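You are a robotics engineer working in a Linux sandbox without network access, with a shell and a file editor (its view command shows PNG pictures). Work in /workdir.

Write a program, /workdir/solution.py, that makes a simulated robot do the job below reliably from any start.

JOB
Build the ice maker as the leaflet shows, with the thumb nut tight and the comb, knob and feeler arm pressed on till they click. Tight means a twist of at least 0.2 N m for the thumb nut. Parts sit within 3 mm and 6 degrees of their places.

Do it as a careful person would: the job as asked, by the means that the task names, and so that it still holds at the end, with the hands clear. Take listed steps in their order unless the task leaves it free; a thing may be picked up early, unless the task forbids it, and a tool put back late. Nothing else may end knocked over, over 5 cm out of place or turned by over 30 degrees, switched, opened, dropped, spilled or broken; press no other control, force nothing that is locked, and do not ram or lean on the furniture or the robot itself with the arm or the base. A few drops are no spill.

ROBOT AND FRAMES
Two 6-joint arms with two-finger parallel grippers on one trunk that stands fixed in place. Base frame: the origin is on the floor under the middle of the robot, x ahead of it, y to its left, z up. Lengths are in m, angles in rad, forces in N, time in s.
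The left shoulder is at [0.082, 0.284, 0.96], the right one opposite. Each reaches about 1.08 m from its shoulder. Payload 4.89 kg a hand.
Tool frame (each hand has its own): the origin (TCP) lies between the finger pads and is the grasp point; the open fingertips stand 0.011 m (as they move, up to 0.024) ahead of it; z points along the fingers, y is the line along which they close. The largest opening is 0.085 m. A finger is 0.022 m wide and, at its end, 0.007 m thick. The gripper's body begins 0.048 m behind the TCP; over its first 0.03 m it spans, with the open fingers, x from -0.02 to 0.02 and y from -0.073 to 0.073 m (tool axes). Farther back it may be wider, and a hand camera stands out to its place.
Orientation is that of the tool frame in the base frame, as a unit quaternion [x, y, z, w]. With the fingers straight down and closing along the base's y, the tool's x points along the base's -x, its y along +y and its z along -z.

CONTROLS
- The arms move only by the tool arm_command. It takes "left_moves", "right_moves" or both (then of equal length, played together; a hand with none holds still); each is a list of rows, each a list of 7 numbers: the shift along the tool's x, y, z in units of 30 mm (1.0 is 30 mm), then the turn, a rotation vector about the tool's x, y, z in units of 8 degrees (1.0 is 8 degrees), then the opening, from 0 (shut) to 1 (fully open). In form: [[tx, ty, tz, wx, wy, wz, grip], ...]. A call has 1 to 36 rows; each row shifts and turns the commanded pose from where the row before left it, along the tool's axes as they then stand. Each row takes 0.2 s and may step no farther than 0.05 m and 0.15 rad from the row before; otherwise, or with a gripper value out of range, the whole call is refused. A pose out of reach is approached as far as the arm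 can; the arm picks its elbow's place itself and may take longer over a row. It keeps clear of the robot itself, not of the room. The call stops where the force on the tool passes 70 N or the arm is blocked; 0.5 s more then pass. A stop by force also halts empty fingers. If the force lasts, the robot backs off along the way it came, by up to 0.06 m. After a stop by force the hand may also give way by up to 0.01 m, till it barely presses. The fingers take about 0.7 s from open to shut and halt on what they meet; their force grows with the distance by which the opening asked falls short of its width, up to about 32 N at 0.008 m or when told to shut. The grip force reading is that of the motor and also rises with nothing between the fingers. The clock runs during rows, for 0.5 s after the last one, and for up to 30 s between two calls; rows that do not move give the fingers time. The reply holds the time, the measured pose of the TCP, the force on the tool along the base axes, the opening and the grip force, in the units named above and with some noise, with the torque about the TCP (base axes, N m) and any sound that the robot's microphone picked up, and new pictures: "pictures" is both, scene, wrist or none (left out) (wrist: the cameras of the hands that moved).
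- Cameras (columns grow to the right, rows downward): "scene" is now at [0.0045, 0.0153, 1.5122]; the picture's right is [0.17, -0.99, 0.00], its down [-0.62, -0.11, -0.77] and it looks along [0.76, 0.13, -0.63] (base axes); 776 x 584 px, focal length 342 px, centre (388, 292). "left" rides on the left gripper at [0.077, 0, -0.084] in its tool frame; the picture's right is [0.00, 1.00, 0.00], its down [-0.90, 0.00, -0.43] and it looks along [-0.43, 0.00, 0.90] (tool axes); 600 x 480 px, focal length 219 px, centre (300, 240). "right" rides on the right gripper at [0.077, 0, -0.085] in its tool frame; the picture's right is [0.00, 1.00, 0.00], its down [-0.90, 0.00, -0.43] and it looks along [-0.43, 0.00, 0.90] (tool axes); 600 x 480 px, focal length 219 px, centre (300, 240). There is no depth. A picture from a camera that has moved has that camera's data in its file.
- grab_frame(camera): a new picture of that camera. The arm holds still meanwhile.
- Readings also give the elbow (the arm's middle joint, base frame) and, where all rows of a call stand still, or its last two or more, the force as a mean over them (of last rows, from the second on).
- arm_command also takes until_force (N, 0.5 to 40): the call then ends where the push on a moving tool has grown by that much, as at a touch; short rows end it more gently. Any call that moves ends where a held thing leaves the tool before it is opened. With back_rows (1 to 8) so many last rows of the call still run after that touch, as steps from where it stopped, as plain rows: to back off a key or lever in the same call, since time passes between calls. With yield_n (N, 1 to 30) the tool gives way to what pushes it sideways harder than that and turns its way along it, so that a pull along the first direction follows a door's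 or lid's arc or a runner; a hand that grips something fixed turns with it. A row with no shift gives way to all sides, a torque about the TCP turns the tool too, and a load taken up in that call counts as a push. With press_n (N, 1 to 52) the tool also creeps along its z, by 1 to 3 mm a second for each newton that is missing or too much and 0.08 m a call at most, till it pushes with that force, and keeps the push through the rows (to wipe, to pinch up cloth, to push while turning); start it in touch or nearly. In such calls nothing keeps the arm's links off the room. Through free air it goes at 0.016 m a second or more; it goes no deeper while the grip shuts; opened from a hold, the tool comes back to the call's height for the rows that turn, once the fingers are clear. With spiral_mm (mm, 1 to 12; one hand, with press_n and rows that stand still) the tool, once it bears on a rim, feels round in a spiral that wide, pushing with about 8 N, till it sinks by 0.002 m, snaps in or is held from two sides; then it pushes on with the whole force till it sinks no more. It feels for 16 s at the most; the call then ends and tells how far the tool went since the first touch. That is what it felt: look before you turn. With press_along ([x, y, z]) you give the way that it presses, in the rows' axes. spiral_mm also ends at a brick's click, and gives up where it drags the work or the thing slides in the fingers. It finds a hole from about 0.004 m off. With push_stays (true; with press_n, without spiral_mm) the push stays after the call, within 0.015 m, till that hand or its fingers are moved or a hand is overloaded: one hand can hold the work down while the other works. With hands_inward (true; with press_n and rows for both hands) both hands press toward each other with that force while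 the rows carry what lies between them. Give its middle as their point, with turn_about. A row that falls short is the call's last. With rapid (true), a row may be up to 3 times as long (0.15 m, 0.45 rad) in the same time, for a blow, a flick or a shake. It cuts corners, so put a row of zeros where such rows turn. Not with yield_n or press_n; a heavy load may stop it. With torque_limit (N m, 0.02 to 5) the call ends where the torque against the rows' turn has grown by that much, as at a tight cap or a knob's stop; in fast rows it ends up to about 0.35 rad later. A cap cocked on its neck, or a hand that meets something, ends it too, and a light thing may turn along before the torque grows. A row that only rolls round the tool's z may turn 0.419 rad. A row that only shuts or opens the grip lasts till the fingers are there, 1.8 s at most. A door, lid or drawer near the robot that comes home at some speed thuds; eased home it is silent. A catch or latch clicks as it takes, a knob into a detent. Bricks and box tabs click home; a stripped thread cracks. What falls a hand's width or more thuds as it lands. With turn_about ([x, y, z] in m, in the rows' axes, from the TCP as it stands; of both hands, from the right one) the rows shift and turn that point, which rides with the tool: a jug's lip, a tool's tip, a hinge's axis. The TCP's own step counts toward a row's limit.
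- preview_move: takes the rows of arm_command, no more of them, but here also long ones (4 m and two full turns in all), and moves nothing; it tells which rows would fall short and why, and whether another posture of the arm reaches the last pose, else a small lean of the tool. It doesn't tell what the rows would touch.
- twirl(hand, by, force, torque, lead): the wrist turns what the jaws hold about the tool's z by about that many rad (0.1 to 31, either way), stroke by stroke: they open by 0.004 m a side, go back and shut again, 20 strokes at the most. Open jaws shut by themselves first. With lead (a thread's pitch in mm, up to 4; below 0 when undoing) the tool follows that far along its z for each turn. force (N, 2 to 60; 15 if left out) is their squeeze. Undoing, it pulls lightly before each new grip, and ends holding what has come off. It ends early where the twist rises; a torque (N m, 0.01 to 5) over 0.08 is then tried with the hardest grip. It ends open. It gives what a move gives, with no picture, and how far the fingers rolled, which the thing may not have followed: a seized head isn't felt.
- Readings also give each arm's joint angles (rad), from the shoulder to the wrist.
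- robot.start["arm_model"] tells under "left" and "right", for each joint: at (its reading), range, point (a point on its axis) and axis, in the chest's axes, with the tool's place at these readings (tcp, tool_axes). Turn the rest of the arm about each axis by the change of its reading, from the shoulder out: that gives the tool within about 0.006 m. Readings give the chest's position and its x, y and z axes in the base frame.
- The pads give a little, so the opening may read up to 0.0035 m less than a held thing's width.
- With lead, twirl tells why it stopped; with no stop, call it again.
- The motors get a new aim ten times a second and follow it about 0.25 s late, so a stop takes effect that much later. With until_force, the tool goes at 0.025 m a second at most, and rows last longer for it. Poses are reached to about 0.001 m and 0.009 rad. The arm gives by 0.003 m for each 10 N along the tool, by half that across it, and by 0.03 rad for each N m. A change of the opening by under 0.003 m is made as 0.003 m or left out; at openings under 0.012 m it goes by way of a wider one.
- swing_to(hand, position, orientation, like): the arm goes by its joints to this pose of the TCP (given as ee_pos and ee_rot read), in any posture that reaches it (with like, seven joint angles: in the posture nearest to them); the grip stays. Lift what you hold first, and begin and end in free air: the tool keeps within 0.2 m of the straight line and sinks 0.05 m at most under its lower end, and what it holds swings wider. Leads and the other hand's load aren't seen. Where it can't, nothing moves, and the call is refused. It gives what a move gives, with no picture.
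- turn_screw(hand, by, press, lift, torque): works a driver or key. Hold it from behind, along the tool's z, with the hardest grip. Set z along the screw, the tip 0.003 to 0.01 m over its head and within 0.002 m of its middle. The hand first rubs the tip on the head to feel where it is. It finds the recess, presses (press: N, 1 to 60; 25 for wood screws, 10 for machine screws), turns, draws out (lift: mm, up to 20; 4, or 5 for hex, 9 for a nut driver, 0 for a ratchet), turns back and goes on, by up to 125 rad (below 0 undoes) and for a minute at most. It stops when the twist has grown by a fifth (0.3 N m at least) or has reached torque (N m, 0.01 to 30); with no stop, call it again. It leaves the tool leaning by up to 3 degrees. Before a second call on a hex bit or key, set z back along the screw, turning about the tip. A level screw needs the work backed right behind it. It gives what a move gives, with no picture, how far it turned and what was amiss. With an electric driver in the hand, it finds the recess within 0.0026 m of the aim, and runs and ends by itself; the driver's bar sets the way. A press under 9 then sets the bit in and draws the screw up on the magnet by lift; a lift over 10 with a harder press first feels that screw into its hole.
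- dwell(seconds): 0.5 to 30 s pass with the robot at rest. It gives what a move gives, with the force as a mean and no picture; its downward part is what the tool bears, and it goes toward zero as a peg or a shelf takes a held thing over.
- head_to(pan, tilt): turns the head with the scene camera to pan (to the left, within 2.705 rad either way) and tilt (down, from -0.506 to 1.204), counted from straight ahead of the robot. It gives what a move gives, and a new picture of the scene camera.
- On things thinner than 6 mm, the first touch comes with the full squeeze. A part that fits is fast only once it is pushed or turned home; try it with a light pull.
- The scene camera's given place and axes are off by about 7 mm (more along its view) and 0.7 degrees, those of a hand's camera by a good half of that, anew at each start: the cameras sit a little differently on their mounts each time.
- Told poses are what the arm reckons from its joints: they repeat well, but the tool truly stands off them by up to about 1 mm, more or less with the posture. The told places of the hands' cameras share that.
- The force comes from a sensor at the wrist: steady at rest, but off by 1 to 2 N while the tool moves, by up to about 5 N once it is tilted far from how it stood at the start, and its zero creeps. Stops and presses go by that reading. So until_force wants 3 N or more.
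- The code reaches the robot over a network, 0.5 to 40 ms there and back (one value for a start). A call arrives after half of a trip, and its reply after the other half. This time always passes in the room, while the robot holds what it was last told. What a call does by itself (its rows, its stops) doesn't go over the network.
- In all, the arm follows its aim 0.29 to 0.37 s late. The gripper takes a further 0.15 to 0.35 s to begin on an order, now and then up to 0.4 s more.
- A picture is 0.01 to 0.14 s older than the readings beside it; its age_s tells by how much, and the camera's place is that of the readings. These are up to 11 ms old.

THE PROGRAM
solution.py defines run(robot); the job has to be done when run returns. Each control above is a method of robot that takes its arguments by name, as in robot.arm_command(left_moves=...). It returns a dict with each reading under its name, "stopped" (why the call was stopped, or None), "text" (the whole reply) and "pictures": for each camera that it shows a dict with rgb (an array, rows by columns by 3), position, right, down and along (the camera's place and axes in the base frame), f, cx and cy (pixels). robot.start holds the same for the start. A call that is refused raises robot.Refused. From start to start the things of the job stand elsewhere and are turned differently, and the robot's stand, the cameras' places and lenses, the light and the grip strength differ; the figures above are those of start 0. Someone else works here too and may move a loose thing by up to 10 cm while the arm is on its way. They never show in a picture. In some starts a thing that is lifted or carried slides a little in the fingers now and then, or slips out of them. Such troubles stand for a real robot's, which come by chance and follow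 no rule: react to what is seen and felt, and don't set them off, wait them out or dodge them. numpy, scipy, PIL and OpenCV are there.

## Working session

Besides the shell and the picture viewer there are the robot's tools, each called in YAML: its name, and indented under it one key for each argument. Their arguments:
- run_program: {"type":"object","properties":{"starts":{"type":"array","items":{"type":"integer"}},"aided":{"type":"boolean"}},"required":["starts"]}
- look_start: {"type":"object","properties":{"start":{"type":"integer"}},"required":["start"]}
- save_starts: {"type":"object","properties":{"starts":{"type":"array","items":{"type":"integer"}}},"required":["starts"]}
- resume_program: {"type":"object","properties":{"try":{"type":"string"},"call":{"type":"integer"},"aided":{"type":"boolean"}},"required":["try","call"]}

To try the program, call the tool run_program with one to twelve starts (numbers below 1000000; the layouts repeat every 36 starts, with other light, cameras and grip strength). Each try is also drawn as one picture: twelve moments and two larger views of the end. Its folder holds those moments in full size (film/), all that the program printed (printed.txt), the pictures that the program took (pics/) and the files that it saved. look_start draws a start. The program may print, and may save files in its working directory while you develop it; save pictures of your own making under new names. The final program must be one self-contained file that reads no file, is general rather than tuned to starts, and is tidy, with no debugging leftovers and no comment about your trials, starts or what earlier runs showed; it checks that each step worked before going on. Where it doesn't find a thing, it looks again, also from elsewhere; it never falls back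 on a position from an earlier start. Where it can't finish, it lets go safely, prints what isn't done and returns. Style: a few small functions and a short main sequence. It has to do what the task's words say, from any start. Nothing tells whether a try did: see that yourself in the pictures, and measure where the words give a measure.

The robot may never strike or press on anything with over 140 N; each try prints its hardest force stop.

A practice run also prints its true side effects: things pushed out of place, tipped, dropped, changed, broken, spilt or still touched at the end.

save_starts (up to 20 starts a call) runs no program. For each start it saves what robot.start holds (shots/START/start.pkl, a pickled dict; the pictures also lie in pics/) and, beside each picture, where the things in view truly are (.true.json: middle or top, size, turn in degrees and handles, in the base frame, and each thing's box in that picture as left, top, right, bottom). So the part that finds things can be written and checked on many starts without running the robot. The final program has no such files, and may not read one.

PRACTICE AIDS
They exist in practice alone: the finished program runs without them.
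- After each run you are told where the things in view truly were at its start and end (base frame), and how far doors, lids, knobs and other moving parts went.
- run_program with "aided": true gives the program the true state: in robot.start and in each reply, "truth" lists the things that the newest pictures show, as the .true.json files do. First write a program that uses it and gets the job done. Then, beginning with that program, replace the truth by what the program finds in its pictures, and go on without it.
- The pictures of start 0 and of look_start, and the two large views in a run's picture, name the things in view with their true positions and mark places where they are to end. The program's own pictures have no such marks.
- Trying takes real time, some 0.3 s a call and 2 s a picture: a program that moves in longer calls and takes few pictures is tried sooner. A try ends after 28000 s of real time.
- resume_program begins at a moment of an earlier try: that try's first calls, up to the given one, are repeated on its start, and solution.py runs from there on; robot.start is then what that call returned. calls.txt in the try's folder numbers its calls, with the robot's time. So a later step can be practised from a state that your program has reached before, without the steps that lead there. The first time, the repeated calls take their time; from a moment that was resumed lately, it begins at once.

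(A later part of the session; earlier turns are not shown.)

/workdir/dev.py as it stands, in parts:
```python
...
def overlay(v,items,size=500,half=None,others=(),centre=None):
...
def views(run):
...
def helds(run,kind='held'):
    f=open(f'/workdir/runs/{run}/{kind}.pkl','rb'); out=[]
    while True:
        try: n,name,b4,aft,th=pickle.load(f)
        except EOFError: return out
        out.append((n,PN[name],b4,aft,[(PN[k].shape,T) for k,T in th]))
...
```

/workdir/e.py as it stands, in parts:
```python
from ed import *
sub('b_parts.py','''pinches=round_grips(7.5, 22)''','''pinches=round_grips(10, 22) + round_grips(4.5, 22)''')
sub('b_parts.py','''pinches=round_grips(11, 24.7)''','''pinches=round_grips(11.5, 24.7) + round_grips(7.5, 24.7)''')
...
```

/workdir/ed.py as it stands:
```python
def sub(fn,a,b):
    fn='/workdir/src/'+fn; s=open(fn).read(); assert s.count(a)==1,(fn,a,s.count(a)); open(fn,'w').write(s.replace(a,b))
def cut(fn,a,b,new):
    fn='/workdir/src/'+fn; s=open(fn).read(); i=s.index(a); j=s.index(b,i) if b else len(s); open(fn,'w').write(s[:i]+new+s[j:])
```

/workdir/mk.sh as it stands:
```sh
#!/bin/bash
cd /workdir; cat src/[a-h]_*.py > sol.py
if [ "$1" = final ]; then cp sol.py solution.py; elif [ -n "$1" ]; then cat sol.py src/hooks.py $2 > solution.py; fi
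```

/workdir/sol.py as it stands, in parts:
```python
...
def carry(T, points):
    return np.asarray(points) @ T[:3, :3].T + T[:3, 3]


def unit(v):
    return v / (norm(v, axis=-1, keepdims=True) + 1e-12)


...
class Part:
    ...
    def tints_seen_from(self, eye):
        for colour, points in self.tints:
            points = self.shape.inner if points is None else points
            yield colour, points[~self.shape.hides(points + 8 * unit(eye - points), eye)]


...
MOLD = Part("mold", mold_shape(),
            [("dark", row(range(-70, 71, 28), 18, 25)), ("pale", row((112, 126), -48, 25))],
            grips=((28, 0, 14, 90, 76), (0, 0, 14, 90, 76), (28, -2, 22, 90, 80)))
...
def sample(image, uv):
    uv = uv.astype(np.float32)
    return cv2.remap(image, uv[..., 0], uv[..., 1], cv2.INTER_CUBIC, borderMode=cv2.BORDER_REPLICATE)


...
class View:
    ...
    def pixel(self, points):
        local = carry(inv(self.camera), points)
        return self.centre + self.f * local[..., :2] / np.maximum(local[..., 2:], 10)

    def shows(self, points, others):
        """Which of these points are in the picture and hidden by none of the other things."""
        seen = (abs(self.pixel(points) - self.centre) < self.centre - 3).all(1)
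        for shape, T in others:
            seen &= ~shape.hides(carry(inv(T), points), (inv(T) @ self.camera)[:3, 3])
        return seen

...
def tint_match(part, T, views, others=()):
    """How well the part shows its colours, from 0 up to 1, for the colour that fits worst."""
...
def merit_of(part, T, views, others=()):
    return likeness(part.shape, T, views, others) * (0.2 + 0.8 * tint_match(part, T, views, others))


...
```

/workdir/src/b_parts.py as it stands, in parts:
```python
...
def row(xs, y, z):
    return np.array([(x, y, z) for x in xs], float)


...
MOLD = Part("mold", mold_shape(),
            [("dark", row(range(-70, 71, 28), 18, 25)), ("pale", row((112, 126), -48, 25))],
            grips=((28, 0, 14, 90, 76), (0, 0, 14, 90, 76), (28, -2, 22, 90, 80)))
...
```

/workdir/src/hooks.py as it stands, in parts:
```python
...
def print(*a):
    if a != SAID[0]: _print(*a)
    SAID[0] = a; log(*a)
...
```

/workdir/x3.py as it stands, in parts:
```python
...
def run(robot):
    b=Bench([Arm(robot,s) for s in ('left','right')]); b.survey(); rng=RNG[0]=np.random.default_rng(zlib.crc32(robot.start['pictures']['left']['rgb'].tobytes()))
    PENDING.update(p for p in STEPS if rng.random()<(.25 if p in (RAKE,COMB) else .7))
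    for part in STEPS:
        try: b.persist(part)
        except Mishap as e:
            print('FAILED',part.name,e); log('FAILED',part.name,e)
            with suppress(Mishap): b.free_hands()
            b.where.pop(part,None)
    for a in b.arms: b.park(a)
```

resume_program:
  try: "030_start112"
  call: 70
  aided: true

```text
start 112: the program ran to its end; ended at 358 s after 65 calls; force stops 0; side effects: none; picture: runs/032_start112/film.png
truly, at the start (base frame, m): ejector rake middle [0.667, 0.265, 0.9], turned 105.0 degrees; fill cup middle [0.894, 0.243, 0.908], turned 45.0 degrees; mold thermostat middle [0.833, 0.276, 0.893], turned 53.0 degrees; drive module middle [0.807, -0.201, 0.91], turned 128.0 degrees; head cover middle [0.839, -0.329, 0.905], turned -74.0 degrees; stripper comb middle [0.704, 0.424, 0.893], turned 13.0 degrees; thumb nut middle [0.675, -0.162, 0.893], turned 159.0 degrees; size knob middle [0.687, -0.06, 0.892], turned -59.0 degrees; feeler arm middle [0.665, 0.076, 0.894], turned -56.0 degrees
truly, at the end (base frame, m): ejector rake middle [0.815, 0.028, 0.934], turned -90.0 degrees; fill cup middle [0.815, 0.13, 0.928], turned -90.0 degrees; mold thermostat middle [0.833, 0.276, 0.893], turned 53.0 degrees; drive module middle [0.807, -0.201, 0.91], turned 128.0 degrees; head cover middle [0.839, -0.329, 0.905], turned -74.0 degrees; stripper comb middle [0.789, 0.035, 0.922], turned -90.0 degrees; thumb nut middle [0.675, -0.162, 0.893], turned 159.0 degrees; size knob middle [0.687, -0.06, 0.892], turned -59.0 degrees; feeler arm middle [0.665, 0.076, 0.894], turned -56.0 degrees; ice mold middle [0.804, 0.02, 0.926], turned -90.0 degrees; leaflet middle [1.048, 0.002, 1.018], turned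 -91.0 degrees; bread roll middle [1.0, 0.34, 0.908]
truly, parts that move: sandwich press switch turns from -7 (shut) to 7 (open) degrees: -7 at the start, -7 to -7 on the way, -7 at the end; relay drawer slides from 0 (shut) to 110 (open) mm: 0 at the start, 0 to 0 on the way, 0 at the end; door switch drawer slides from 0 (shut) to 110 (open) mm: 0 at the start, 0 to 0 on the way, 0 at the end; union drawer slides from 0 (shut) to 110 (open) mm: 0 at the start, 0 to 0 on the way, 0 at the end; overload drawer slides from 0 (shut) to 110 (open) mm: -0 at the start, -0 to -0 on the way, -0 at the end; o-ring drawer slides from 0 (shut) to 110 (open) mm: 0 at the start, 0 to 0 on the way, 0 at the end
```

```bash
cd /workdir; ./lg 032_start112; grep -A14 "==pick" runs/032_start112/log.txt | head -22 | cut -c1-200
```

```text
==free_hands 70
==hunt 74 stripper comb [706.03 415.36 885.04  -0.01  -0.01  13.02]
 detect stripper comb 39 (array([689.08, 314.71, 889.3 , -38.59,  -5.72,  16.26]), 39)
 in_seat stripper comb 0.13 3
 detect stripper comb 18 (array([689.19, 314.64, 888.97, -38.37,  -5.83,  16.28]), 39)
==put_in 92 stripper comb
==shift 92 stripper comb [814.88  34.48 885.06   0.     0.03 -89.99]
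==pick 92 stripper comb ('left', 434, array([  -0.  ,   16.09,   35.09, -104.09, -104.09,  -37.89]))
 sight stripper comb 0.86 d [-0.12  0.16  0.11 -0.   -0.07  0.09] [689.02 314.79 888.95 -38.37  -5.87  16.39]
 sight stripper comb 0.87 d [-0.11 -0.2  -0.12  0.    0.14 -0.15] [688.98 314.53 888.98 -38.37  -5.79  16.2 ]
==set_down 100 left [686.54 313.89 885.     0.     0.    46.97]
 held stripper comb 0.76 d [ 0.26 -0.05 -0.03 -0.02  0.88  0.04] [ 685.23  314.03 1014.55    1.1     0.23   47.02]
 lowered stripper comb -0.04 [ 0.6   0.07 -0.04 -0.08 -0.09  0.05]
==pick 106 stripper comb ('left', 0, array([  -0.  ,   18.3 ,   32.73, -127.28,  127.28,    0.  ]))
 sight stripper comb 0.84 d [ 0.71  0.24 -0.01  0.01 -0.    0.  ] [686.85 314.58 884.99   0.01  -0.    46.97]
 sight stripper comb 0.9 d [ 0.07 -0.27 -0.05  0.03 -0.    0.05] [687.09 314.44 884.94   0.03   0.01  47.02]
==insert 113 left
 held stripper comb 0.86 d [-0.    0.06 -0.3   0.04  0.03 -0.12] [778.38  34.09 985.18   0.22  -0.36 -89.9 ]
 sight mold 0.15 d [-0.37  0.64 -0.12  0.05 -0.01  0.  ] [815.52  34.84 884.94   0.04  -0.02 -89.99]
 held stripper comb 0.87 d [ 0.01  0.02 -0.07 -0.03 -0.13 -0.01] [779.59  35.05 927.36   0.25  -0.25 -89.89]
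 sight mold 0.15 d [ 0.1  -0.03  0.09 -0.03 -0.07 -0.08] [815.49  34.74 885.03  -0.05  -0.05 -90.07]
 lowered stripper comb 0.82 [-0.2   0.13  0.82  0.36 -0.17 -0.15]
 sight mold 0.77 d [-0.18  0.03 -0.15  0.01  0.05  0.05] [815.53  34.92 884.87  -0.    -0.02 -90.02]
 in_seat stripper comb 0.91 1
==press 124 stripper comb
 sight mold 0.16 d [ 0.02  0.1  -0.07 -0.01 -0.02  0.04] [815.63  34.9  884.8   -0.02  -0.02 -89.98]
 lowered None 1.75 [ 0.03 -0.73 -1.75  0.09 -0.11 -0.21]
 sight mold 0.16 d [-0.03 -0.13  0.13 -0.01  0.04 -0.08] [815.5   34.93 884.93  -0.     0.02 -90.06]
 in_seat stripper comb 0.92 1
==pick 92 stripper comb ('left', 434, array([  -0.  ,   16.09,   35.09, -104.09, -104.09,  -37.89]))
    93 l 278.5 [ 679.4  345.2 1008.9] [  1.1   0.5 -73.3] w84.8/0 F [0.  0.2 0.2] T [-0.03, -0.01, 0.0]  
    94 l 279.4 [ 679.6  345.2 1008.8] [  1.1   0.6 -73.3] w84.8/0 F [-0.1  0.3 -0.2] T [-0.05, -0.02, 0.0]  
  view 6
 sight stripper comb 0.86 d [-0.12  0.16  0.11 -0.   -0.07  0.09] [689.02 314.79 888.95 -38.37  -5.87  16.39]
    95 l 281.4 [678.6 347.6 933.5] [  1.1   0.  -72.8] w52.8/0 F [-0.2  0.6  0.6] T [-0.09, -0.01, 0.01]  
    96 l 282.3 [678.6 347.6 933.6] [  1.1   0.  -72.8] w52.8/0 F [-0.1  0.8  0.6] T [-0.12, 0.0, 0.02]  
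  view 7
 sight stripper comb 0.87 d [-0.11 -0.2  -0.12  0.    0.14 -0.15] [688.98 314.53 888.98 -38.37  -5.79  16.2 ]
    97 l 283.3 [679.3 346.2 932.8] [  1.5   0.5 -73.2] w52.8/0 F [-0.3  0.5  0.3] T [-0.09, -0.03, 0.0]  
    98 l 284.2 [678.8 347.2 932.7] [  1.4   0.4 -73.1] w52.8/0 F [0.6 0.5 0.3] T [-0.08, 0.09, 0.01]  
    99 l 286.7 [679.3 347.7 906.9] [  0.9   0.3 -73.2] w52.8/0 F [-0.2  0.7  0.6] T [-0.11, -0.02, 0.01]  
    100 l 289.1 [679.4 347.7 906.9] [  0.9   0.3 -73.2] w49.7/41 F [-0.1  0.4  1.7] T [-0.1, 0.1, -0.01]  
==set_down 100 left [686.54 313.89 885.     0.     0.    46.97]
    101 l 292.4 [ 674.1  324.2 1050.4] [ 27.4  29.1 -42.8] w49.7/40 F [-0.5  0.8  0.2] T [-0.07, -0.08, 0.01]  
--
==pick 106 stripper comb ('left', 0, array([  -0.  ,   18.3 ,   32.73, -127.28,  127.28,    0.  ]))
    107 l 310.4 [ 673.4  326.1 1009.8] [  0.2   0.2 136.9] w85.3/0 F [0.1 0.4 0.4] T [-0.07, 0.01, 0.01]  
    108 l 311.3 [ 673.4  326.  1009.7] [  0.2   0.2 136.9] w85.3/0 F [0.  0.6 0.4] T [-0.09, 0.0, 0.01]  
  view 9
 sight stripper comb 0.84 d [ 0.71  0.24 -0.01  0.01 -0.    0.  ] [686.85 314.58 884.99   0.01  -0.    46.97]
    109 l 312.7 [673.8 327.1 928.4] [  0.2   0.2 136.9] w52.5/0 F [-0.1  0.9  0.7] T [-0.14, -0.01, 0.01]  
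```

```bash
cd /workdir; ./lg 030_start114 | grep -B8 -A14 Trouble; ./lg 030_start115 | grep -B5 -A14 Trouble; cat runs/03[01]_start*/log.txt | grep "sight mold" | awk '{print int($3*10)/10}' | sort | uniq -c
```

```text
==insert 87 right
 held stripper comb 0.86 d [ 1.33  0.08 -0.28 -0.07  5.26 -0.26] [795.95 -64.86 986.5   -3.98   4.01 -90.16]
 sight mold 0.15 d [-0.25  1.26  0.6   0.01 -0.09 -0.2 ] [836.21 -65.57 885.41  -0.03  -0.06 -90.23]
 held stripper comb 0.88 d [ 0.06 -0.03 -0.05 -0.09  0.2  -0.08] [799.63 -65.91 926.94  -0.3    0.44 -90.13]
 sight mold 0.13 d [ 0.75  0.49  0.01 -0.02 -0.06 -0.23] [836.7  -66.33 885.41  -0.1   -0.09 -90.46]
 lowered stripper comb 5.77 [-0.38  0.21  5.77  0.03  0.07 -0.01]
 held stripper comb 0.9 d [ 0.03 -0.01  0.02 -0.03  0.17  0.  ] [800.87 -65.47 919.71  -0.1    0.05 -90.54]
 detect mold 0
Trouble: the mold is not where it was.
==free_hands 100
==hunt 104 mold [836.7  -66.33 885.41  -0.1   -0.09 -90.46]
 detect mold 2 (array([838.48, -66.93, 886.39,  -0.  ,   0.11, -95.38]), 0)
 detect mold 2 (array([838.52, -66.94, 886.41,   0.05,  -0.01, -95.37]), 0)
==press 122 stripper comb
 sight mold 0.16 d [ 0.48  0.53  0.71  0.02 -0.07 -0.15] [839.01 -67.47 885.71  -0.04  -0.07 -95.51]
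 lowered None 2.15 [-0.23  0.14 -2.15  0.16  0.12 -0.13]
 sight mold 0.16 d [ 0.09 -0.05 -0.18 -0.   -0.02  0.14] [838.95 -67.56 885.52  -0.06  -0.09 -95.38]
 in_seat stripper comb 0.91 1
==put_in 133 thermostat
==shift 133 thermostat [838.95 -67.56 885.52  -0.06  -0.09 -95.38]
==pick 133 thermostat ('left', 0, array([  3.99,   1.07,  31.98, 176.5 ,  23.24, -15.44]))
 detect thermostat 1 (array([895.34,  88.67, 884.98,  -0.  ,  -0.  ,   4.05]), 0)
 sight thermostat 0.61 d [ 1.16 -0.44 -0.01 -0.    0.   -0.  ] [ 895.45   88.69  884.99    0.      0.   -177.84]
 held fill cup 0.72 d [-0.34 -0.02  0.91 -0.1  -0.14  0.12] [754.82 114.5  984.18  -0.19   0.2   44.3 ]
 lowered fill cup -0.42 [-0.09 -0.23 -0.42  0.21 -0.07 -0.38]
==pick 65 fill cup ('right', 0, array([ -0.  ,   0.  ,  45.37,   0.  , 180.  ,  -0.  ]))
 sight fill cup 0.79 d [ 0.33 -0.86  0.03  0.   -0.02 -0.43] [755.78 114.7  885.03   0.01  -0.01  43.73]
 detect fill cup 0
Trouble: the fill cup is not where it was.
==free_hands 70
==hunt 76 fill cup [755.78 114.7  885.03   0.01  -0.01  43.73]
 detect fill cup 25 (array([840.53, 100.21, 884.51,   0.01,  -0.05,  43.49]), 0)
 in_seat fill cup 0.12 3
 detect fill cup 25 (array([840.53, 100.42, 884.6 ,  -0.01,  -0.01,  43.42]), 0)
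==put_in 95 fill cup
==shift 95 fill cup [ 834.87 -124.29  885.34   -0.04   -0.01  -90.13]
==pick 95 fill cup ('left', 0, array([ -0.  ,   0.  ,  45.37,   0.  , 180.  ,  -0.  ]))
 sight fill cup 0.88 d [-0.2  -0.19  0.01  0.   -0.02  0.08] [840.52 100.15 885.01   0.01  -0.01  43.5 ]
 sight fill cup 0.8 d [ 0.23  0.11 -0.07 -0.   -0.01 -0.13] [840.61 100.38 884.93   0.01  -0.03  43.37]
==set_down 102 left [754.88  95.15 885.     0.     0.    43.42]
 held fill cup 0.68 d [-0.22 -0.02  0.97 -0.01 -0.39  0.11] [755.3   95.51 984.13   0.19  -0.32  42.91]
 lowered fill cup -0.57 [-0.52  0.62 -0.57  0.28 -0.01  0.  ]
==pick 109 fill cup ('right', 0, array([ -0.  ,   0.  ,  45.37,   0.  , 180.  ,  -0.  ]))
     48 0.1
      8 0.5
     71 0.6
     49 0.7
     16 0.8
```

```bash
cd /workdir; grep -A36 "==insert 87" runs/030_start114/log.txt | cut -c1-250; cat > t1.py <<'E'
from dev import *
V=views('030_start114'); H=helds('030_start114','sight')
ims=[]
for n,p,b4,aft,th in H:
    if p is MOLD and merit_of(p,aft,[V[n]],th)<.3 and len(ims)<3:
        v=V[n]; im=overlay(v,[(MOLD.shape,aft)],500,others=th); ims.append(im)
        for colour, points in p.tints_seen_from((inv(aft) @ v.camera)[:3, 3]):
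            points=carry(aft,points); points = points[v.shows(points + 8 * unit(v.camera[:3, 3] - points), [v.hand, *th])]
            print(n,colour,sample(v.rgb,v.pixel(points)[None])[0].round() if len(points) else None)
cv2.imwrite('t1.png',np.hstack(ims))
E
python t1.py
```

```text
==insert 87 right
    88 r 187.4 [ 817.1  -65.3 1017.5] [-0.1  0.3 -0.3] w49.6/35 F [ 0.2  0.4 -0.4] T [-0.05, 0.03, 0.0]  
    89 r 188.3 [ 817.1  -65.  1017.5] [-0.1  0.2 -0.3] w49.6/35 F [ 0.   0.3 -0.2] T [-0.03, 0.01, 0.0]  
  view 23
 held stripper comb 0.86 d [ 1.33  0.08 -0.28 -0.07  5.26 -0.26] [795.95 -64.86 986.5   -3.98   4.01 -90.16]
 sight mold 0.15 d [-0.25  1.26  0.6   0.01 -0.09 -0.2 ] [836.21 -65.57 885.41  -0.03  -0.06 -90.23]
    90 r 190.8 [818.2 -65.8 959.4] [-0.1 -4.6 -0.3] w49.6/34 F [-0.1 -0.2  0. ] T [0.05, 0.0, 0.02]  
    91 r 191.7 [818.2 -66.  959.5] [-0.1 -4.6 -0.3] w49.6/34 F [ 0.1 -0.1  0.1] T [0.02, 0.03, 0.01]  
  view 24
 held stripper comb 0.88 d [ 0.06 -0.03 -0.05 -0.09  0.2  -0.08] [799.63 -65.91 926.94  -0.3    0.44 -90.13]
 sight mold 0.13 d [ 0.75  0.49  0.01 -0.02 -0.06 -0.23] [836.7  -66.33 885.41  -0.1   -0.09 -90.46]
    92 r 193.7 [818.5 -65.7 958.2] [-0.  -5.2 -0.8] w49.6/35 F [-3.  -0.2  1.8] T [0.06, -0.01, 0.09]  
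    93 r 194.5 [818.9 -65.8 958.1] [-0.5 -5.  -0.7] w49.6/35 F [-3.7 -0.6  2.6] T [0.1, 0.0, 0.07]  
    94 r 196.7 [819.2 -65.7 952.4] [-0.3 -5.  -0.8] w49.6/35 F [-0.2 -0.1  0.1] T [0.12, -0.1, -0.02] stopped in row 8 (right hand): the force on the tool changed by as much as was asked; the commanded pose now l 
 lowered stripper comb 5.77 [-0.38  0.21  5.77  0.03  0.07 -0.01]
    95 r 197.6 [819.2 -65.6 952.4] [-0.3 -5.  -0.8] w49.6/34 F [ 0.  -0.4 -0.5] T [0.07, -0.04, -0.04]  
  view 25
 held stripper comb 0.9 d [ 0.03 -0.01  0.02 -0.03  0.17  0.  ] [800.87 -65.47 919.71  -0.1    0.05 -90.54]
    96 r 215.6 [819.9 -65.9 948.2] [-0.2 -4.9 -5.4] w49.6/35 F [-2.5  5.4  7.7] T [-0.1, 0.09, -0.31]  {'the right tool went since the first touch': [0.0008, -0.0003, -0.0039]}
    97 r 217.3 [819.9 -65.7 948.5] [-0.2 -5.  -5.4] w52.4/0 F [-0.5  0.1 -0.2] T [-0.01, -0.07, -0.01]  
    98 r 218.9 [ 814.7  -68.4 1003.6] [-0.2 -4.9 -4.4] w52.4/0 F [-0.2  0.1 -0.6] T [-0.01, -0.04, 0.0]  
    99 r 220.2 [ 814.6  -68.3 1003.7] [-0.2 -5.  -4.4] w85.2/0 F [ 0.1  0.  -0.8] T [0.02, -0.01, -0.01]  
    100 r 221.1 [ 814.6  -68.3 1003.7] [-0.2 -5.  -4.4] w85.2/0 F [-0.1  0.  -0.7] T [0.01, -0.04, 0.01]  
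  view 26
 detect mold 0
Trouble: the mold is not where it was.
==free_hands 100
    101 l 225.4 [ 520.4  479.4 1080.3] [ 0.2 -0.2 -0.1] w60.4/0 F [ 0.2 -0.8 -0.5] T [0.1, 0.01, -0.01]  
    102 l 226.5 [ 520.4  479.4 1080.3] [ 0.2 -0.2 -0.1] w60.4/0 F [ 0.  -0.5 -0.4] T [0.07, -0.01, -0.01]  
    103 l 227.9 [ 520.4  479.4 1080.3] [ 0.2 -0.2 -0.1] w85.2/0 F [ 0.  -0.5 -0.2] T [0.06, -0.01, -0.01]  
    104 r 228.8 [ 814.7  -68.3 1003.7] [-0.2 -5.  -4.4] w85.2/0 F [ 0.   0.  -0.7] T [0.01, -0.02, 0.0]  
==hunt 104 mold [836.7  -66.33 885.41  -0.1   -0.09 -90.46]
    105 r 230.3 [ 862.7  -81.1 1035.1] [ 1.4 -3.8 -0.2] w85.2/0 F [-0.5  0.2 -0.3] T [-0.04, -0.08, -0.02]  
    106 r 231.1 [ 864.   -80.2 1034.5] [ 1.4 -3.7  0.2] w85.2/0 F [-0.2  0.2 -0.2] T [-0.03, -0.01, 0.0]  
    107 r 232.0 [ 864.   -80.3 1034.7] [ 1.4 -3.7  0.1] w85.2/0 F [-0.3  0.3 -0.4] T [-0.05, -0.03, 0.0]  
  view 27
    108 r 235.3 [ 844.2  -48.2 1035.3] [ 1.9 -3.5 60.1] w85.2/0 F [-0.2 -0.1 -0.4] T [0.01, -0.04, -0.03]  
23 dark None
23 pale [[131. 136. 136.]
 [140. 145. 146.]]
24 dark None
24 pale [[ 90.  91.  92.]
 [117. 123. 122.]]
33 dark None
33 pale [[123. 125. 126.]
 [134. 138. 141.]]
```

View /workdir/t1.png

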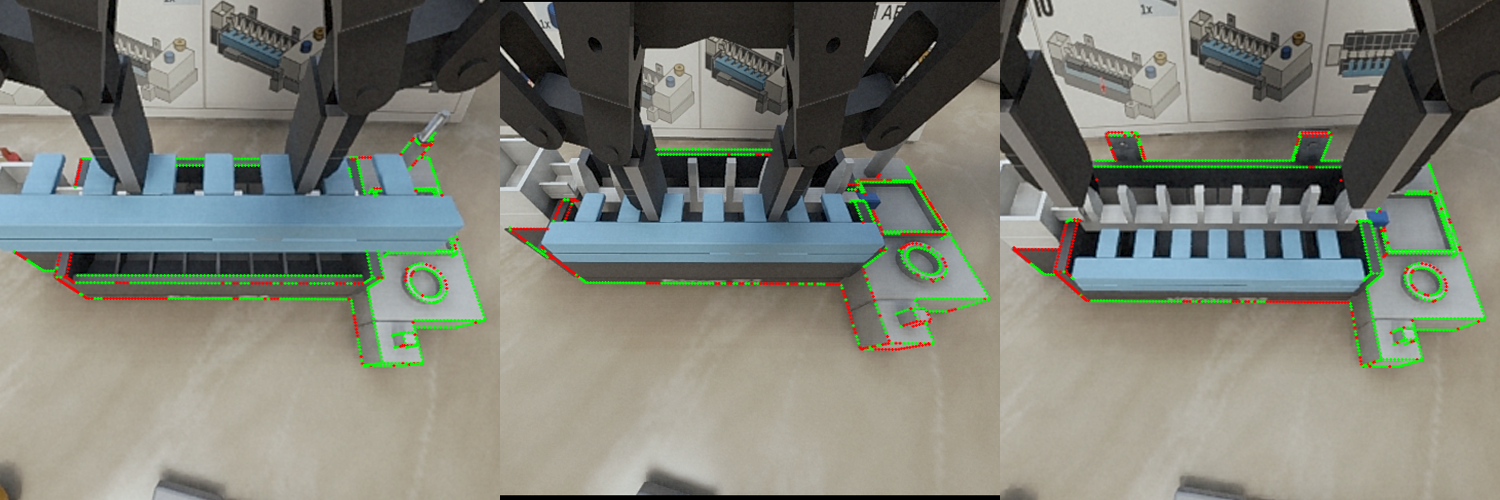

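```bash
cd /workdir; python - <<'E'
from ed import *
sub('b_parts.py','''            [("dark", row(range(-70, 71, 28), 18, 25)), ("pale", row((112, 126), -48, 25))],''','''            [("dark", np.vstack([row(range(-70, 71, 28), 18, 25), row((-60, -40, 40, 60), -37.5, 20)])),
             ("pale", row((112, 126), -48, 25))],''')
E
./mk.sh; cat > t1.py <<'E'
from dev import *
for run in ('030_start113','030_start114','030_start115','031_start108','031_start112'):
    V=views(run); H=helds(run,'sight')
    print(run,np.array([tint_match(p,aft,[V[n]],th) for n,p,b4,aft,th in H if p is MOLD]).round(1))
E
python t1.py; sed -i 's/(.25 if p in (RAKE,COMB) else .7)/.5/' x3.py; ./mk.sh dev x3.py
```

```text
030_start113 [1.  1.  1.  1.  1.  1.  0.8 0.8 0.8 1.  1.  1.  0.  0.  0.  1.  0.  1.  1.  1.  1.  1.  0.8 0.8 0.8 0.8 0.8 0.8 0.8 0.8 0.8 0.8 0.8 0.8 0.  0.8 0.8 0.8]
030_start114 [1.  1.  1.  1.  0.8 0.8 1.  1.  0.  0.  0.  0.  0.  1.  1.  1.  1.  1.  0.8 0.8 0.8 0.8 0.8 0.8 0.8 0.8 0.8 0.8 0.8 0.8 0.  0.8 0.6 0.6]
030_start115 [1.  1.  1.  0.8 0.8 1.  0.6 0.8 0.8 1.  1.  1.  0.  0.  0.  0.  0.  1.  1.  1.  1.  1.  0.8 0.8 0.8 0.8 0.8 0.8 0.8 0.8 0.8 0.8 0.8 0.8 0.8 0.8 0.  0.3]
031_start108 [1.  1.  1.  0.8 0.8 0.8 1.  1.  1.  0.  0.  0.  0.3 0.  0.8 0.8 1.  1.  1.  0.8 0.8 0.8 0.8 0.8 0.8 0.8 0.8 0.8 0.8 0.8 0.8 0.8 0.8 0.8 0.8]
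031_start112 [1.  1.  1.  1.  1.  1.  0.8 0.8 0.8 1.  1.  1.  0.  0.  0.  0.3 0.  1.  1.  1.  1.  1.  0.8 0.8 0.8 0.8 0.8 0.8 0.8 0.8 0.8 0.8 0.8 0.8 0.  0.8 0.6 0.6]
```

run_program:
  starts: [0,4,9,27]
  aided: true

```text
start 0: the program ran to its end; ended at 1987 s after 695 calls; force stops 0; side effects: none; picture: runs/033_start0/film.png
truly, at the start (base frame, m): ejector rake middle [0.716, 0.378, 0.9], turned 158.0 degrees; fill cup middle [0.636, 0.039, 0.908], turned 102.0 degrees; mold thermostat middle [0.841, 0.334, 0.893], turned 44.0 degrees; drive module middle [0.853, -0.094, 0.91], turned 21.0 degrees; head cover middle [0.782, -0.269, 0.905], turned -66.0 degrees; stripper comb middle [0.718, 0.553, 0.893], turned -129.0 degrees; thumb nut middle [0.659, -0.107, 0.893], turned 66.0 degrees; size knob middle [0.76, -0.059, 0.892], turned -51.0 degrees; feeler arm middle [0.663, 0.171, 0.894], turned -92.0 degrees
truly, at the end (base frame, m): ejector rake middle [0.785, 0.129, 0.934], turned -90.0 degrees; fill cup middle [0.785, 0.231, 0.928], turned -90.0 degrees; head cover middle [0.785, 0.02, 0.931], turned -90.0 degrees; stripper comb middle [0.721, 0.208, 0.893], turned -120.0 degrees; thumb nut middle [0.822, 0.019, 0.96], turned 124.0 degrees; size knob middle [0.777, 0.017, 0.959], turned -73.0 degrees; feeler arm middle [0.717, 0.106, 0.92], turned -90.0 degrees; bread roll middle [0.87, 0.56, 0.908]; start relay middle [0.943, -0.551, 1.025], turned -90.0 degrees; door switch middle [0.939, -0.554, 0.966], turned -89.0 degrees
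truly, parts that move: relay drawer slides from 0 (shut) to 110 (open) mm: 0 at the start, 0 to 0 on the way, 0 at the end; door switch drawer slides from 0 (shut) to 110 (open) mm: 0 at the start, 0 to 0 on the way, 0 at the end; union drawer slides from 0 (shut) to 110 (open) mm: 0 at the start, 0 to 0 on the way, 0 at the end; overload drawer slides from 0 (shut) to 110 (open) mm: -0 at the start, -0 to -0 on the way, -0 at the end
Trouble: the fill cup has been moved.
Trouble: the fill cup has slipped out of the fingers.
Trouble: the stripper comb has slipped out of the fingers.
Trouble: the stripper comb could not be gripped properly.
Trouble: enough.
FAILED stripper comb enough
Trouble: the head cover has slipped out of the fingers.
Trouble: the head cover has been moved.
Trouble: the thumb nut has slipped out of the fingers.
Trouble: the size knob has been moved.
Trouble: the size knob has slipped out of the fingers.
Trouble: the feeler arm has slipped out of the fingers.

start 4: the program ran to its end; ended at 4296 s after 1724 calls; force stops 0; side effects: none; picture: runs/033_start4/film.png
truly, at the start (base frame, m): ejector rake middle [0.667, 0.265, 0.9], turned 105.0 degrees; fill cup middle [0.894, 0.243, 0.908], turned 45.0 degrees; mold thermostat middle [0.833, 0.276, 0.893], turned 53.0 degrees; drive module middle [0.807, -0.201, 0.91], turned 128.0 degrees; head cover middle [0.839, -0.329, 0.905], turned -74.0 degrees; stripper comb middle [0.704, 0.424, 0.893], turned 13.0 degrees; thumb nut middle [0.675, -0.162, 0.893], turned 159.0 degrees; size knob middle [0.687, -0.06, 0.892], turned -59.0 degrees; feeler arm middle [0.665, 0.076, 0.894], turned -56.0 degrees
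truly, at the end (base frame, m): 
truly, parts that move: sandwich press switch turns from -7 (shut) to 7 (open) degrees: -7 at the start, -7 to -7 on the way, -7 at the end; relay drawer slides from 0 (shut) to 110 (open) mm: 0 at the start, 0 to 0 on the way, 0 at the end; door switch drawer slides from 0 (shut) to 110 (open) mm: 0 at the start, 0 to 0 on the way, 0 at the end; union drawer slides from 0 (shut) to 110 (open) mm: 0 at the start, 0 to 0 on the way, 0 at the end; overload drawer slides from 0 (shut) to 110 (open) mm: -0 at the start, -0 to -0 on the way, -0 at the end
Trouble: the drive module has been moved.
Trouble: the head cover has slipped out of the fingers.
Trouble: the head cover does not go in.
FAILED head cover the head cover does not go in
Trouble: the thumb nut has slipped out of the fingers.
Trouble: the thumb nut could not be gripped properly.
Trouble: the size knob has slipped out of the fingers.
Trouble: the size knob does not go in.
FAILED size knob the size knob does not go in

start 9: the program ran to its end; ended at 1130 s after 444 calls; force stops 0; side effects: none; picture: runs/033_start9/film.png
truly, at the start (base frame, m): ejector rake middle [0.673, 0.253, 0.9], turned -91.0 degrees; fill cup middle [0.782, 0.272, 0.908], turned 27.0 degrees; mold thermostat middle [0.897, 0.378, 0.893], turned 135.0 degrees; drive module middle [0.827, -0.15, 0.91], turned -72.0 degrees; head cover middle [0.736, -0.308, 0.905], turned -89.0 degrees; stripper comb middle [0.706, 0.483, 0.893], turned 134.0 degrees; thumb nut middle [0.896, -0.133, 0.893], turned 56.0 degrees; size knob middle [0.674, -0.086, 0.892], turned -143.0 degrees; feeler arm middle [0.717, 0.053, 0.894], turned -82.0 degrees
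truly, at the end (base frame, m): ejector rake middle [0.802, 0.072, 0.934], turned -95.0 degrees; fill cup middle [0.811, 0.172, 0.928], turned -94.0 degrees; head cover middle [0.793, -0.038, 0.931], turned -94.0 degrees; stripper comb middle [0.776, 0.08, 0.922], turned -95.0 degrees; thumb nut middle [0.831, -0.041, 0.96], turned 41.0 degrees; size knob middle [0.785, -0.04, 0.959], turned -106.0 degrees; feeler arm middle [0.733, 0.053, 0.92], turned -95.0 degrees; bread roll middle [0.92, 0.51, 0.908]
truly, parts that move: sandwich press switch turns from -7 (shut) to 7 (open) degrees: -7 at the start, -7 to -7 on the way, -7 at the end; relay drawer slides from 0 (shut) to 110 (open) mm: 0 at the start, 0 to 0 on the way, 0 at the end; door switch drawer slides from 0 (shut) to 110 (open) mm: 0 at the start, 0 to 0 on the way, 0 at the end; union drawer slides from 0 (shut) to 110 (open) mm: 0 at the start, 0 to 0 on the way, 0 at the end; overload drawer slides from 0 (shut) to 110 (open) mm: -0 at the start, -0 to -0 on the way, -0 at the end; o-ring drawer slides from 0 (shut) to 110 (open) mm: 0 at the start, 0 to 0 on the way, 0 at the end
Trouble: the fill cup has slipped out of the fingers.
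Trouble: the head cover has slipped out of the fingers.
Trouble: the size knob has slipped out of the fingers.

start 27: the program ran to its end; ended at 2209 s after 753 calls; force stops 0; side effects: none; picture: runs/033_start27/film.png
truly, at the start (base frame, m): ejector rake middle [0.645, 0.296, 0.9], turned 80.0 degrees; fill cup middle [0.846, 0.308, 0.908], turned -175.0 degrees; mold thermostat middle [0.87, 0.173, 0.893], turned -179.0 degrees; drive module middle [0.737, -0.109, 0.91], turned 77.0 degrees; head cover middle [0.753, -0.251, 0.905], turned -75.0 degrees; stripper comb middle [0.713, 0.47, 0.893], turned -102.0 degrees; thumb nut middle [0.684, -0.07, 0.893], turned -179.0 degrees; size knob middle [0.866, -0.042, 0.892], turned -11.0 degrees; feeler arm middle [0.617, 0.058, 0.894], turned 32.0 degrees; ice mold middle [0.774, 0.12, 0.926], turned -90.0 degrees
truly, at the end (base frame, m): ejector rake middle [0.784, 0.099, 0.934], turned -92.0 degrees; fill cup middle [0.84, 0.301, 0.904], turned -12.0 degrees; drive module middle [0.888, -0.115, 0.905], turned -158.0 degrees; head cover middle [0.779, -0.01, 0.931], turned -93.0 degrees; stripper comb middle [0.757, 0.107, 0.922], turned -93.0 degrees; thumb nut middle [0.679, -0.072, 0.893], turned 170.0 degrees; feeler arm middle [0.716, 0.078, 0.92], turned -93.0 degrees; bread roll middle [0.87, 0.56, 0.908]; start relay middle [0.943, -0.552, 1.025], turned -90.0 degrees; door switch middle [0.939, -0.554, 0.966], turned -89.0 degrees
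truly, parts that move: relay drawer slides from 0 (shut) to 110 (open) mm: 0 at the start, 0 to 0 on the way, 0 at the end; door switch drawer slides from 0 (shut) to 110 (open) mm: 0 at the start, 0 to 0 on the way, 0 at the end; union drawer slides from 0 (shut) to 110 (open) mm: 0 at the start, 0 to 0 on the way, 0 at the end; overload drawer slides from 0 (shut) to 110 (open) mm: -0 at the start, -0 to -0 on the way, -0 at the end; sandwich press switch turns from -7 (shut) to 7 (open) degrees: -7 at the start, -7 to -7 on the way, -7 at the end
Trouble: the ejector rake has slipped out of the fingers.
Trouble: the fill cup has slipped out of the fingers.
Trouble: the fill cup could not be gripped properly.
Trouble: enough.
FAILED fill cup enough
Trouble: the thermostat has been moved.
Trouble: the drive module is not where it was.
Trouble: the drive module has slipped out of the fingers.
Trouble: the left arm did not get through.
Trouble: the drive module could not be gripped properly.
Trouble: enough.
FAILED drive module enough
Trouble: the head cover has slipped out of the fingers.
Trouble: the left arm did not get through.
Trouble: the head cover has slipped out of the fingers.
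Trouble: the mold is out of reach.
FAILED thumb nut the mold is out of reach
Trouble: the mold is out of reach.
FAILED size knob the mold is out of reach
```

```bash
cd /workdir; ./lg 033_start0 190 | grep -A60 "DROP stripper" | head -75
```

```text
DROP stripper comb [746.42 134.52 986.42  -0.24  -0.13 -90.46]
Trouble: the stripper comb has slipped out of the fingers.
==free_hands 125
==hunt 129 stripper comb [746.42 134.52 986.42  -0.24  -0.13 -90.46]
 detect stripper comb 19 (array([ 717.99,  211.17,  901.71,   89.31, -156.19,   -0.17]), 180)
 in_seat stripper comb 0.24 3
 detect stripper comb 18 (array([717.27, 211.52, 901.68, -89.28, 156.16,  -0.3 ]), 180)
  TRUTH stripper comb [0.71, 0.217, 0.893] tilt 180 | found (array([710., 216., 893.]), 180)
==put_in 147 stripper comb
==shift 147 stripper comb [784.8  134.59 884.87  -0.02  -0.02 -90.08]
==pick 147 stripper comb ('left', 434, array([  0.  ,  23.71, -11.97,  39.04, -39.04,  83.72]))
 sight stripper comb 0.73 d [ 0.44 -1.4  -0.18  0.01 -0.01 -0.33] [718.25 210.43 901.87 -89.74 155.89  -0.3 ]
 sight stripper comb 0.87 d [-0.17  2.11 -0.1  -0.    0.07  0.18] [716.51 211.64 901.96 -89.52 156.08  -0.35]
Trouble: the stripper comb could not be gripped properly.
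==free_hands 160
==hunt 164 stripper comb [716.51 211.64 901.96 -89.52 156.08  -0.35]
 detect stripper comb 22 (array([720.41, 210.19, 902.05, -89.65, 155.98,  -0.27]), 180)
 in_seat stripper comb 0.3 3
 detect stripper comb 15 (array([720.39, 210.2 , 901.71, -89.59, 155.97,  -0.36]), 180)
  TRUTH stripper comb [0.713, 0.215, 0.893] tilt 180 | found (array([713., 215., 893.]), 180)
==put_in 182 stripper comb
==shift 182 stripper comb [784.8  134.59 884.87  -0.02  -0.02 -90.08]
==pick 182 stripper comb ('left', 434, array([  0.  ,  23.71, -11.97,  39.04, -39.04,  83.72]))
 sight stripper comb 0.75 d [ 0.38 -0.85 -0.17  0.01  0.   -0.27] [720.93 209.45 901.89 -89.96 155.75  -0.38]
 sight stripper comb 0.87 d [-0.22  1.15  0.04 -0.02  0.05  0.47] [720.05 210.21 901.84 -89.34 156.17  -0.39]
Trouble: the stripper comb could not be gripped properly.
==free_hands 191
==hunt 195 stripper comb [720.05 210.21 901.84 -89.34 156.17  -0.39]
 detect stripper comb 21 (array([724.73, 209.23, 902.09, -89.32, 156.16,  -0.27]), 180)
 in_seat stripper comb 0.31 3
 detect stripper comb 17 (array([724.65, 209.06, 901.44, -89.39, 156.07,  -0.25]), 180)
  TRUTH stripper comb [0.717, 0.214, 0.893] tilt 180 | found (array([717., 214., 893.]), 180)
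==put_in 213 stripper comb
==shift 213 stripper comb [784.8  134.59 884.87  -0.02  -0.02 -90.08]
==pick 213 stripper comb ('left', 434, array([  0.  ,  23.71, -11.97,  39.04, -39.04,  83.72]))
 sight stripper comb 0.76 d [ 0.37 -1.25 -0.21  0.01  0.    0.28] [725.53 208.11 901.66 -89.   156.28  -0.27]
 sight stripper comb 0.87 d [-0.21  1.6  -0.2   0.02  0.04 -0.18] [724.27 209.11 901.86 -89.26 156.16  -0.32]
Trouble: the stripper comb could not be gripped properly.
==free_hands 224
==hunt 228 stripper comb [724.27 209.11 901.86 -89.26 156.16  -0.32]
 detect stripper comb 27 (array([726.82, 206.05, 902.12, -88.84, 156.45,  -0.28]), 180)
 in_seat stripper comb 0.31 3
 detect stripper comb 23 (array([726.65, 206.02, 901.81, -88.92, 156.3 ,  -0.24]), 180)
  TRUTH stripper comb [0.719, 0.211, 0.893] tilt 180 | found (array([719., 211., 893.]), 180)
==put_in 246 stripper comb
==shift 246 stripper comb [784.8  134.59 884.87  -0.02  -0.02 -90.08]
==pick 246 stripper comb ('right', 434, array([  0.  ,  23.71, -11.97,  39.04, -39.04,  83.72]))
 sight stripper comb 0.73 d [ 0.25 -3.56 -0.15  0.    0.    0.24] [729.58 203.99 901.97 -88.6  156.49  -0.25]
 sight stripper comb 0.81 d [-1.07  2.63 -0.44  0.02  0.04  0.19] [727.87 206.26 902.4  -88.35 156.65  -0.31]
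Trouble: the stripper comb could not be gripped properly.
==free_hands 260
Trouble: enough.
==free_hands 264
Trouble: enough.
==free_hands 266
Trouble: enough.
==free_hands 268
Trouble: enough.
==free_hands 270
Trouble: enough.
==free_hands 272
```

```bash
cd /workdir; grep -A22 "==pick 147" runs/033_start0/log.txt | cut -c1-200;  grep -A16 "==pick 182" runs/033_start0/log.txt | cut -c1-200 | tail -6; grep -A16 "==pick 213" runs/033_start0/log.txt | cut -c1-200 | tail -4; ./lg 033_start27 190 | grep -A70 "DROP fill" | head -50
```

```text
==pick 147 stripper comb ('left', 434, array([  0.  ,  23.71, -11.97,  39.04, -39.04,  83.72]))
    148 l 425.8 [ 575.9  295.2 1030.3] [-25.4 -43.4 -30.6] w85.1/0 F [ 0.4  1.9 -2.1] T [-0.33, -0.2, -0.28]  
    149 l 426.7 [ 576.   295.1 1030.4] [-25.5 -43.2 -30.7] w85.1/0 F [ 0.3  2.1 -2.3] T [-0.35, -0.23, -0.29]  
  view 39
 sight stripper comb 0.73 d [ 0.44 -1.4  -0.18  0.01 -0.01 -0.33] [718.25 210.43 901.87 -89.74 155.89  -0.3 ]
    150 l 428.4 [691.4 225.9 919.1] [-25.4 -43.2 -30.2] w52.4/0 F [-0.2  2.1 -1.8] T [-0.35, -0.21, -0.26]  
    151 l 429.3 [691.1 226.1 919.5] [-25.2 -43.2 -30.1] w52.4/0 F [ 0.   2.2 -1.8] T [-0.35, -0.18, -0.26]  
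  view 40
 sight stripper comb 0.87 d [-0.17  2.11 -0.1  -0.    0.07  0.18] [716.51 211.64 901.96 -89.52 156.08  -0.35]
    152 l 430.3 [690.  227.8 920.7] [-25.2 -43.6 -30.2] w52.4/0 F [ 0.1  2.  -2. ] T [-0.33, -0.22, -0.29]  
    153 l 431.1 [690.1 227.7 920.5] [-25.2 -43.6 -30.2] w52.4/0 F [ 0.3  1.8 -2.2] T [-0.32, -0.21, -0.28]  
    154 l 432.0 [689.3 227.6 919.6] [-25.6 -43.2 -30.5] w52.4/0 F [ 0.2  1.9 -2.3] T [-0.35, -0.23, -0.24]  
    155 l 432.9 [689.3 227.6 919.4] [-25.6 -43.2 -30.5] w52.4/0 F [ 0.1  2.  -2.4] T [-0.37, -0.23, -0.26]  
    156 l 433.7 [689.6 226.9 920.3] [-25.2 -43.4 -29.9] w52.4/0 F [ 0.1  1.9 -2.6] T [-0.36, -0.23, -0.27]  
    157 l 434.6 [689.6 226.9 920.2] [-25.6 -43.2 -30.5] w52.4/0 F [-0.2  1.9 -2.5] T [-0.37, -0.27, -0.25]  
    158 l 435.5 [689.2 227.8 920.2] [-25.6 -43.2 -30.5] w52.4/0 F [-0.4  2.  -2.7] T [-0.38, -0.3, -0.25]  
    159 l 436.9 [696.7 223.4 913.8] [-25.4 -43.6 -30.3] w52.4/0 F [ 0.   2.1 -1.9] T [-0.37, -0.18, -0.27]  
    160 l 438.6 [696.6 223.3 914. ] [-25.4 -43.6 -30.3] w0.0/26 F [-0.1  2.1 -2. ] T [-0.38, -0.19, -0.27]  
Trouble: the stripper comb could not be gripped properly.
==free_hands 160
    161 l 439.9 [696.6 223.3 914. ] [-25.4 -43.6 -30.3] w8.0/0 F [-0.1  2.2 -2. ] T [-0.37, -0.2, -0.27]  
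    162 l 443.1 [ 574.5  293.5 1030. ] [-25.4 -43.7 -30.3] w8.0/0 F [ 0.4  2.  -2.9] T [-0.37, -0.27, -0.3]  
    163 l 445.0 [ 574.5  293.5 1030.1] [-25.4 -43.6 -30.3] w85.1/0 F [ 0.2  2.1 -2.8] T [-0.38, -0.29, -0.3]  
    189 l 553.2 [692.5 226.1 920.6] [-25.4 -43.4 -30.3] w52.4/0 F [ 0.   1.5 -2.5] T [-0.3, -0.25, -0.22]  
    190 l 554.7 [699.8 222.1 913. ] [-25.3 -43.4 -30.2] w52.4/0 F [-0.2  1.8 -1.8] T [-0.32, -0.22, -0.23]  
    191 l 556.4 [699.9 222.  913.6] [-25.4 -43.4 -30.3] w0.0/26 F [ 0.   2.2 -2.2] T [-0.38, -0.24, -0.28]  
Trouble: the stripper comb could not be gripped properly.
==free_hands 191
    192 l 557.6 [699.9 222.  913.6] [-25.4 -43.4 -30.3] w8.0/0 F [ 0.   2.2 -2.1] T [-0.37, -0.24, -0.28]  
    222 l 674.2 [697.5 225.3 920.1] [-25.5 -43.3 -30.6] w52.4/0 F [ 0.7  1.7 -2. ] T [-0.31, -0.15, -0.28]  
    223 l 675.7 [703.6 220.  913.5] [-25.4 -43.  -30.4] w52.4/0 F [ 0.3  2.1 -1.7] T [-0.34, -0.15, -0.29]  
    224 l 677.4 [703.5 220.4 913.9] [-25.5 -43.1 -30.3] w0.0/24 F [ 0.7  1.8 -2.2] T [-0.34, -0.17, -0.29]  
Trouble: the stripper comb could not be gripped properly.
DROP fill cup [ 811.8   263.77  984.9     0.14    0.   -122.87]
Trouble: the fill cup has slipped out of the fingers.
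==free_hands 111
==hunt 115 fill cup [ 811.8   263.77  984.9     0.14    0.   -122.87]
 detect fill cup 12 (array([873.25, 159.84, 930.75,  76.15, 163.01,   0.03]), 180)
 in_seat fill cup 0.23 3
 detect fill cup 5 (array([873.45, 159.63, 930.38,  77.09, 162.59,   0.04]), 180)
  TRUTH fill cup [0.869, 0.166, 0.908] tilt 180 | found (array([869., 165., 907.]), 180)
==put_in 133 fill cup
==shift 133 fill cup [785.61 134.09 884.9   -0.04  -0.12 -90.16]
==pick 133 fill cup ('left', 297, array([-4.  ,  0.  , 17.63,  0.  ,  0.  , -0.  ]))
 sight fill cup 0.75 d [ 0.55 -0.14  0.01  0.01 -0.02 -0.23] [872.98 159.97 930.37  76.76 162.73   0.01]
 sight fill cup 0.7 d [-0.08  0.12  0.03  0.   -0.02  0.28] [873.12 159.98 930.34  77.15 162.53  -0.  ]
==set_down 141 left [ 841.42  306.89  930.93 -113.91  139.36    0.1 ]
 held fill cup 0.58 d [-0.17 -0.05  0.81 -0.06  0.23  0.  ] [ 840.74  307.08 1030.56  113.67 -139.04   -0.05]
 lowered fill cup 0.21 [-0.95  0.3  -0.21 -0.22 -0.01 -0.03]
==shift 153 fill cup [785.61 134.09 884.9   -0.04  -0.12 -90.16]
==pick 153 fill cup ('left', 434, array([  7.  ,   6.46,  12.86,  31.3 , -31.3 ,  85.99]))
 sight fill cup 0.53 d [-1.4   1.2   0.02  0.01  0.01 -0.34] [ 840.52  308.5   930.91 -114.32  139.02    0.08]
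 sight fill cup 0.43 d [-0.05 -1.98  0.01 -0.01  0.    0.11] [ 842.47  308.17  930.9   114.2  -139.13   -0.1 ]
==set_down 160 left [837.66 323.89 904.    89.67  -9.01  -9.01]
 held fill cup 0.76 d [ 0.88 -0.03 -0.38 -0.14  0.62  0.03] [ 838.1   323.78 1035.39   88.74   -8.84   -9.17]
 lowered fill cup 0.27 [ 0.23  0.27 -0.32 -0.13 -0.09 -0.07]
==shift 170 fill cup [785.61 134.09 884.9   -0.04  -0.12 -90.16]
==pick 170 fill cup ('left', 265, array([  7.  ,   9.64,  41.09,  97.52,  97.52, -45.48]))
 sight fill cup 0.58 d [ 0.43  0.01 -0.34 -0.   -0.27 -0.  ] [838.15 324.14 904.01  89.65  -9.22  -9.23]
 sight fill cup 0.76 d [ 0.22  0.02 -0.04  0.01 -0.3  -0.  ] [838.37 324.14 904.03  89.64  -9.46  -9.46]
Trouble: the fill cup could not be gripped properly.
==free_hands 176
==hunt 180 fill cup [838.37 324.14 904.03  89.64  -9.46  -9.46]
 detect fill cup 19 (array([838.26, 324.04, 903.69,  89.65,  -9.55,  -9.54]), 90)
 in_seat fill cup 0.14 3
 detect fill cup 15 (array([838.39, 324.14, 903.69,  89.59,  -9.51,  -9.53]), 90)
  TRUTH fill cup [0.84, 0.301, 0.904] tilt 90 | found (array([840., 300., 904.]), 90)
==put_in 198 fill cup
==shift 198 fill cup [785.61 134.09 884.9   -0.04  -0.12 -90.16]
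==pick 198 fill cup ('left', 297, array([  7.  ,  12.21,  38.02,  97.52,  97.52, -45.48]))
 sight fill cup 0.5 d [-0.4   0.01 -0.1  -0.    0.38  0.  ] [838.03 324.31 903.69  89.61  -9.22  -9.23]
 sight fill cup 0.74 d [ 0.37  0.05  0.08  0.03 -0.28 -0.  ] [838.37 324.16 903.75  89.62  -9.44  -9.46]
Trouble: the fill cup could not be gripped properly.
==free_hands 207
==hunt 211 fill cup [838.37 324.16 903.75  89.62  -9.44  -9.46]
 detect fill cup 21 (array([838.21, 323.97, 903.74,  89.65,  -9.4 ,  -9.38]), 90)
 in_seat fill cup 0.14 3
 detect fill cup 16 (array([838.49, 324.15, 903.48,  89.62,  -9.51,  -9.46]), 90)
  TRUTH fill cup [0.84, 0.301, 0.904] tilt 90 | found (array([841., 300., 903.]), 90)
==put_in 229 fill cup
==shift 229 fill cup [785.61 134.09 884.9   -0.04  -0.12 -90.16]
==pick 229 fill cup ('left', 325, array([  7.  ,  12.7 ,  43.66,  97.52,  97.52, -45.48]))
 sight fill cup 0.51 d [-0.33  0.01 -0.48  0.    0.42  0.  ] [838.27 324.68 903.49  89.65  -9.18  -9.13]
```

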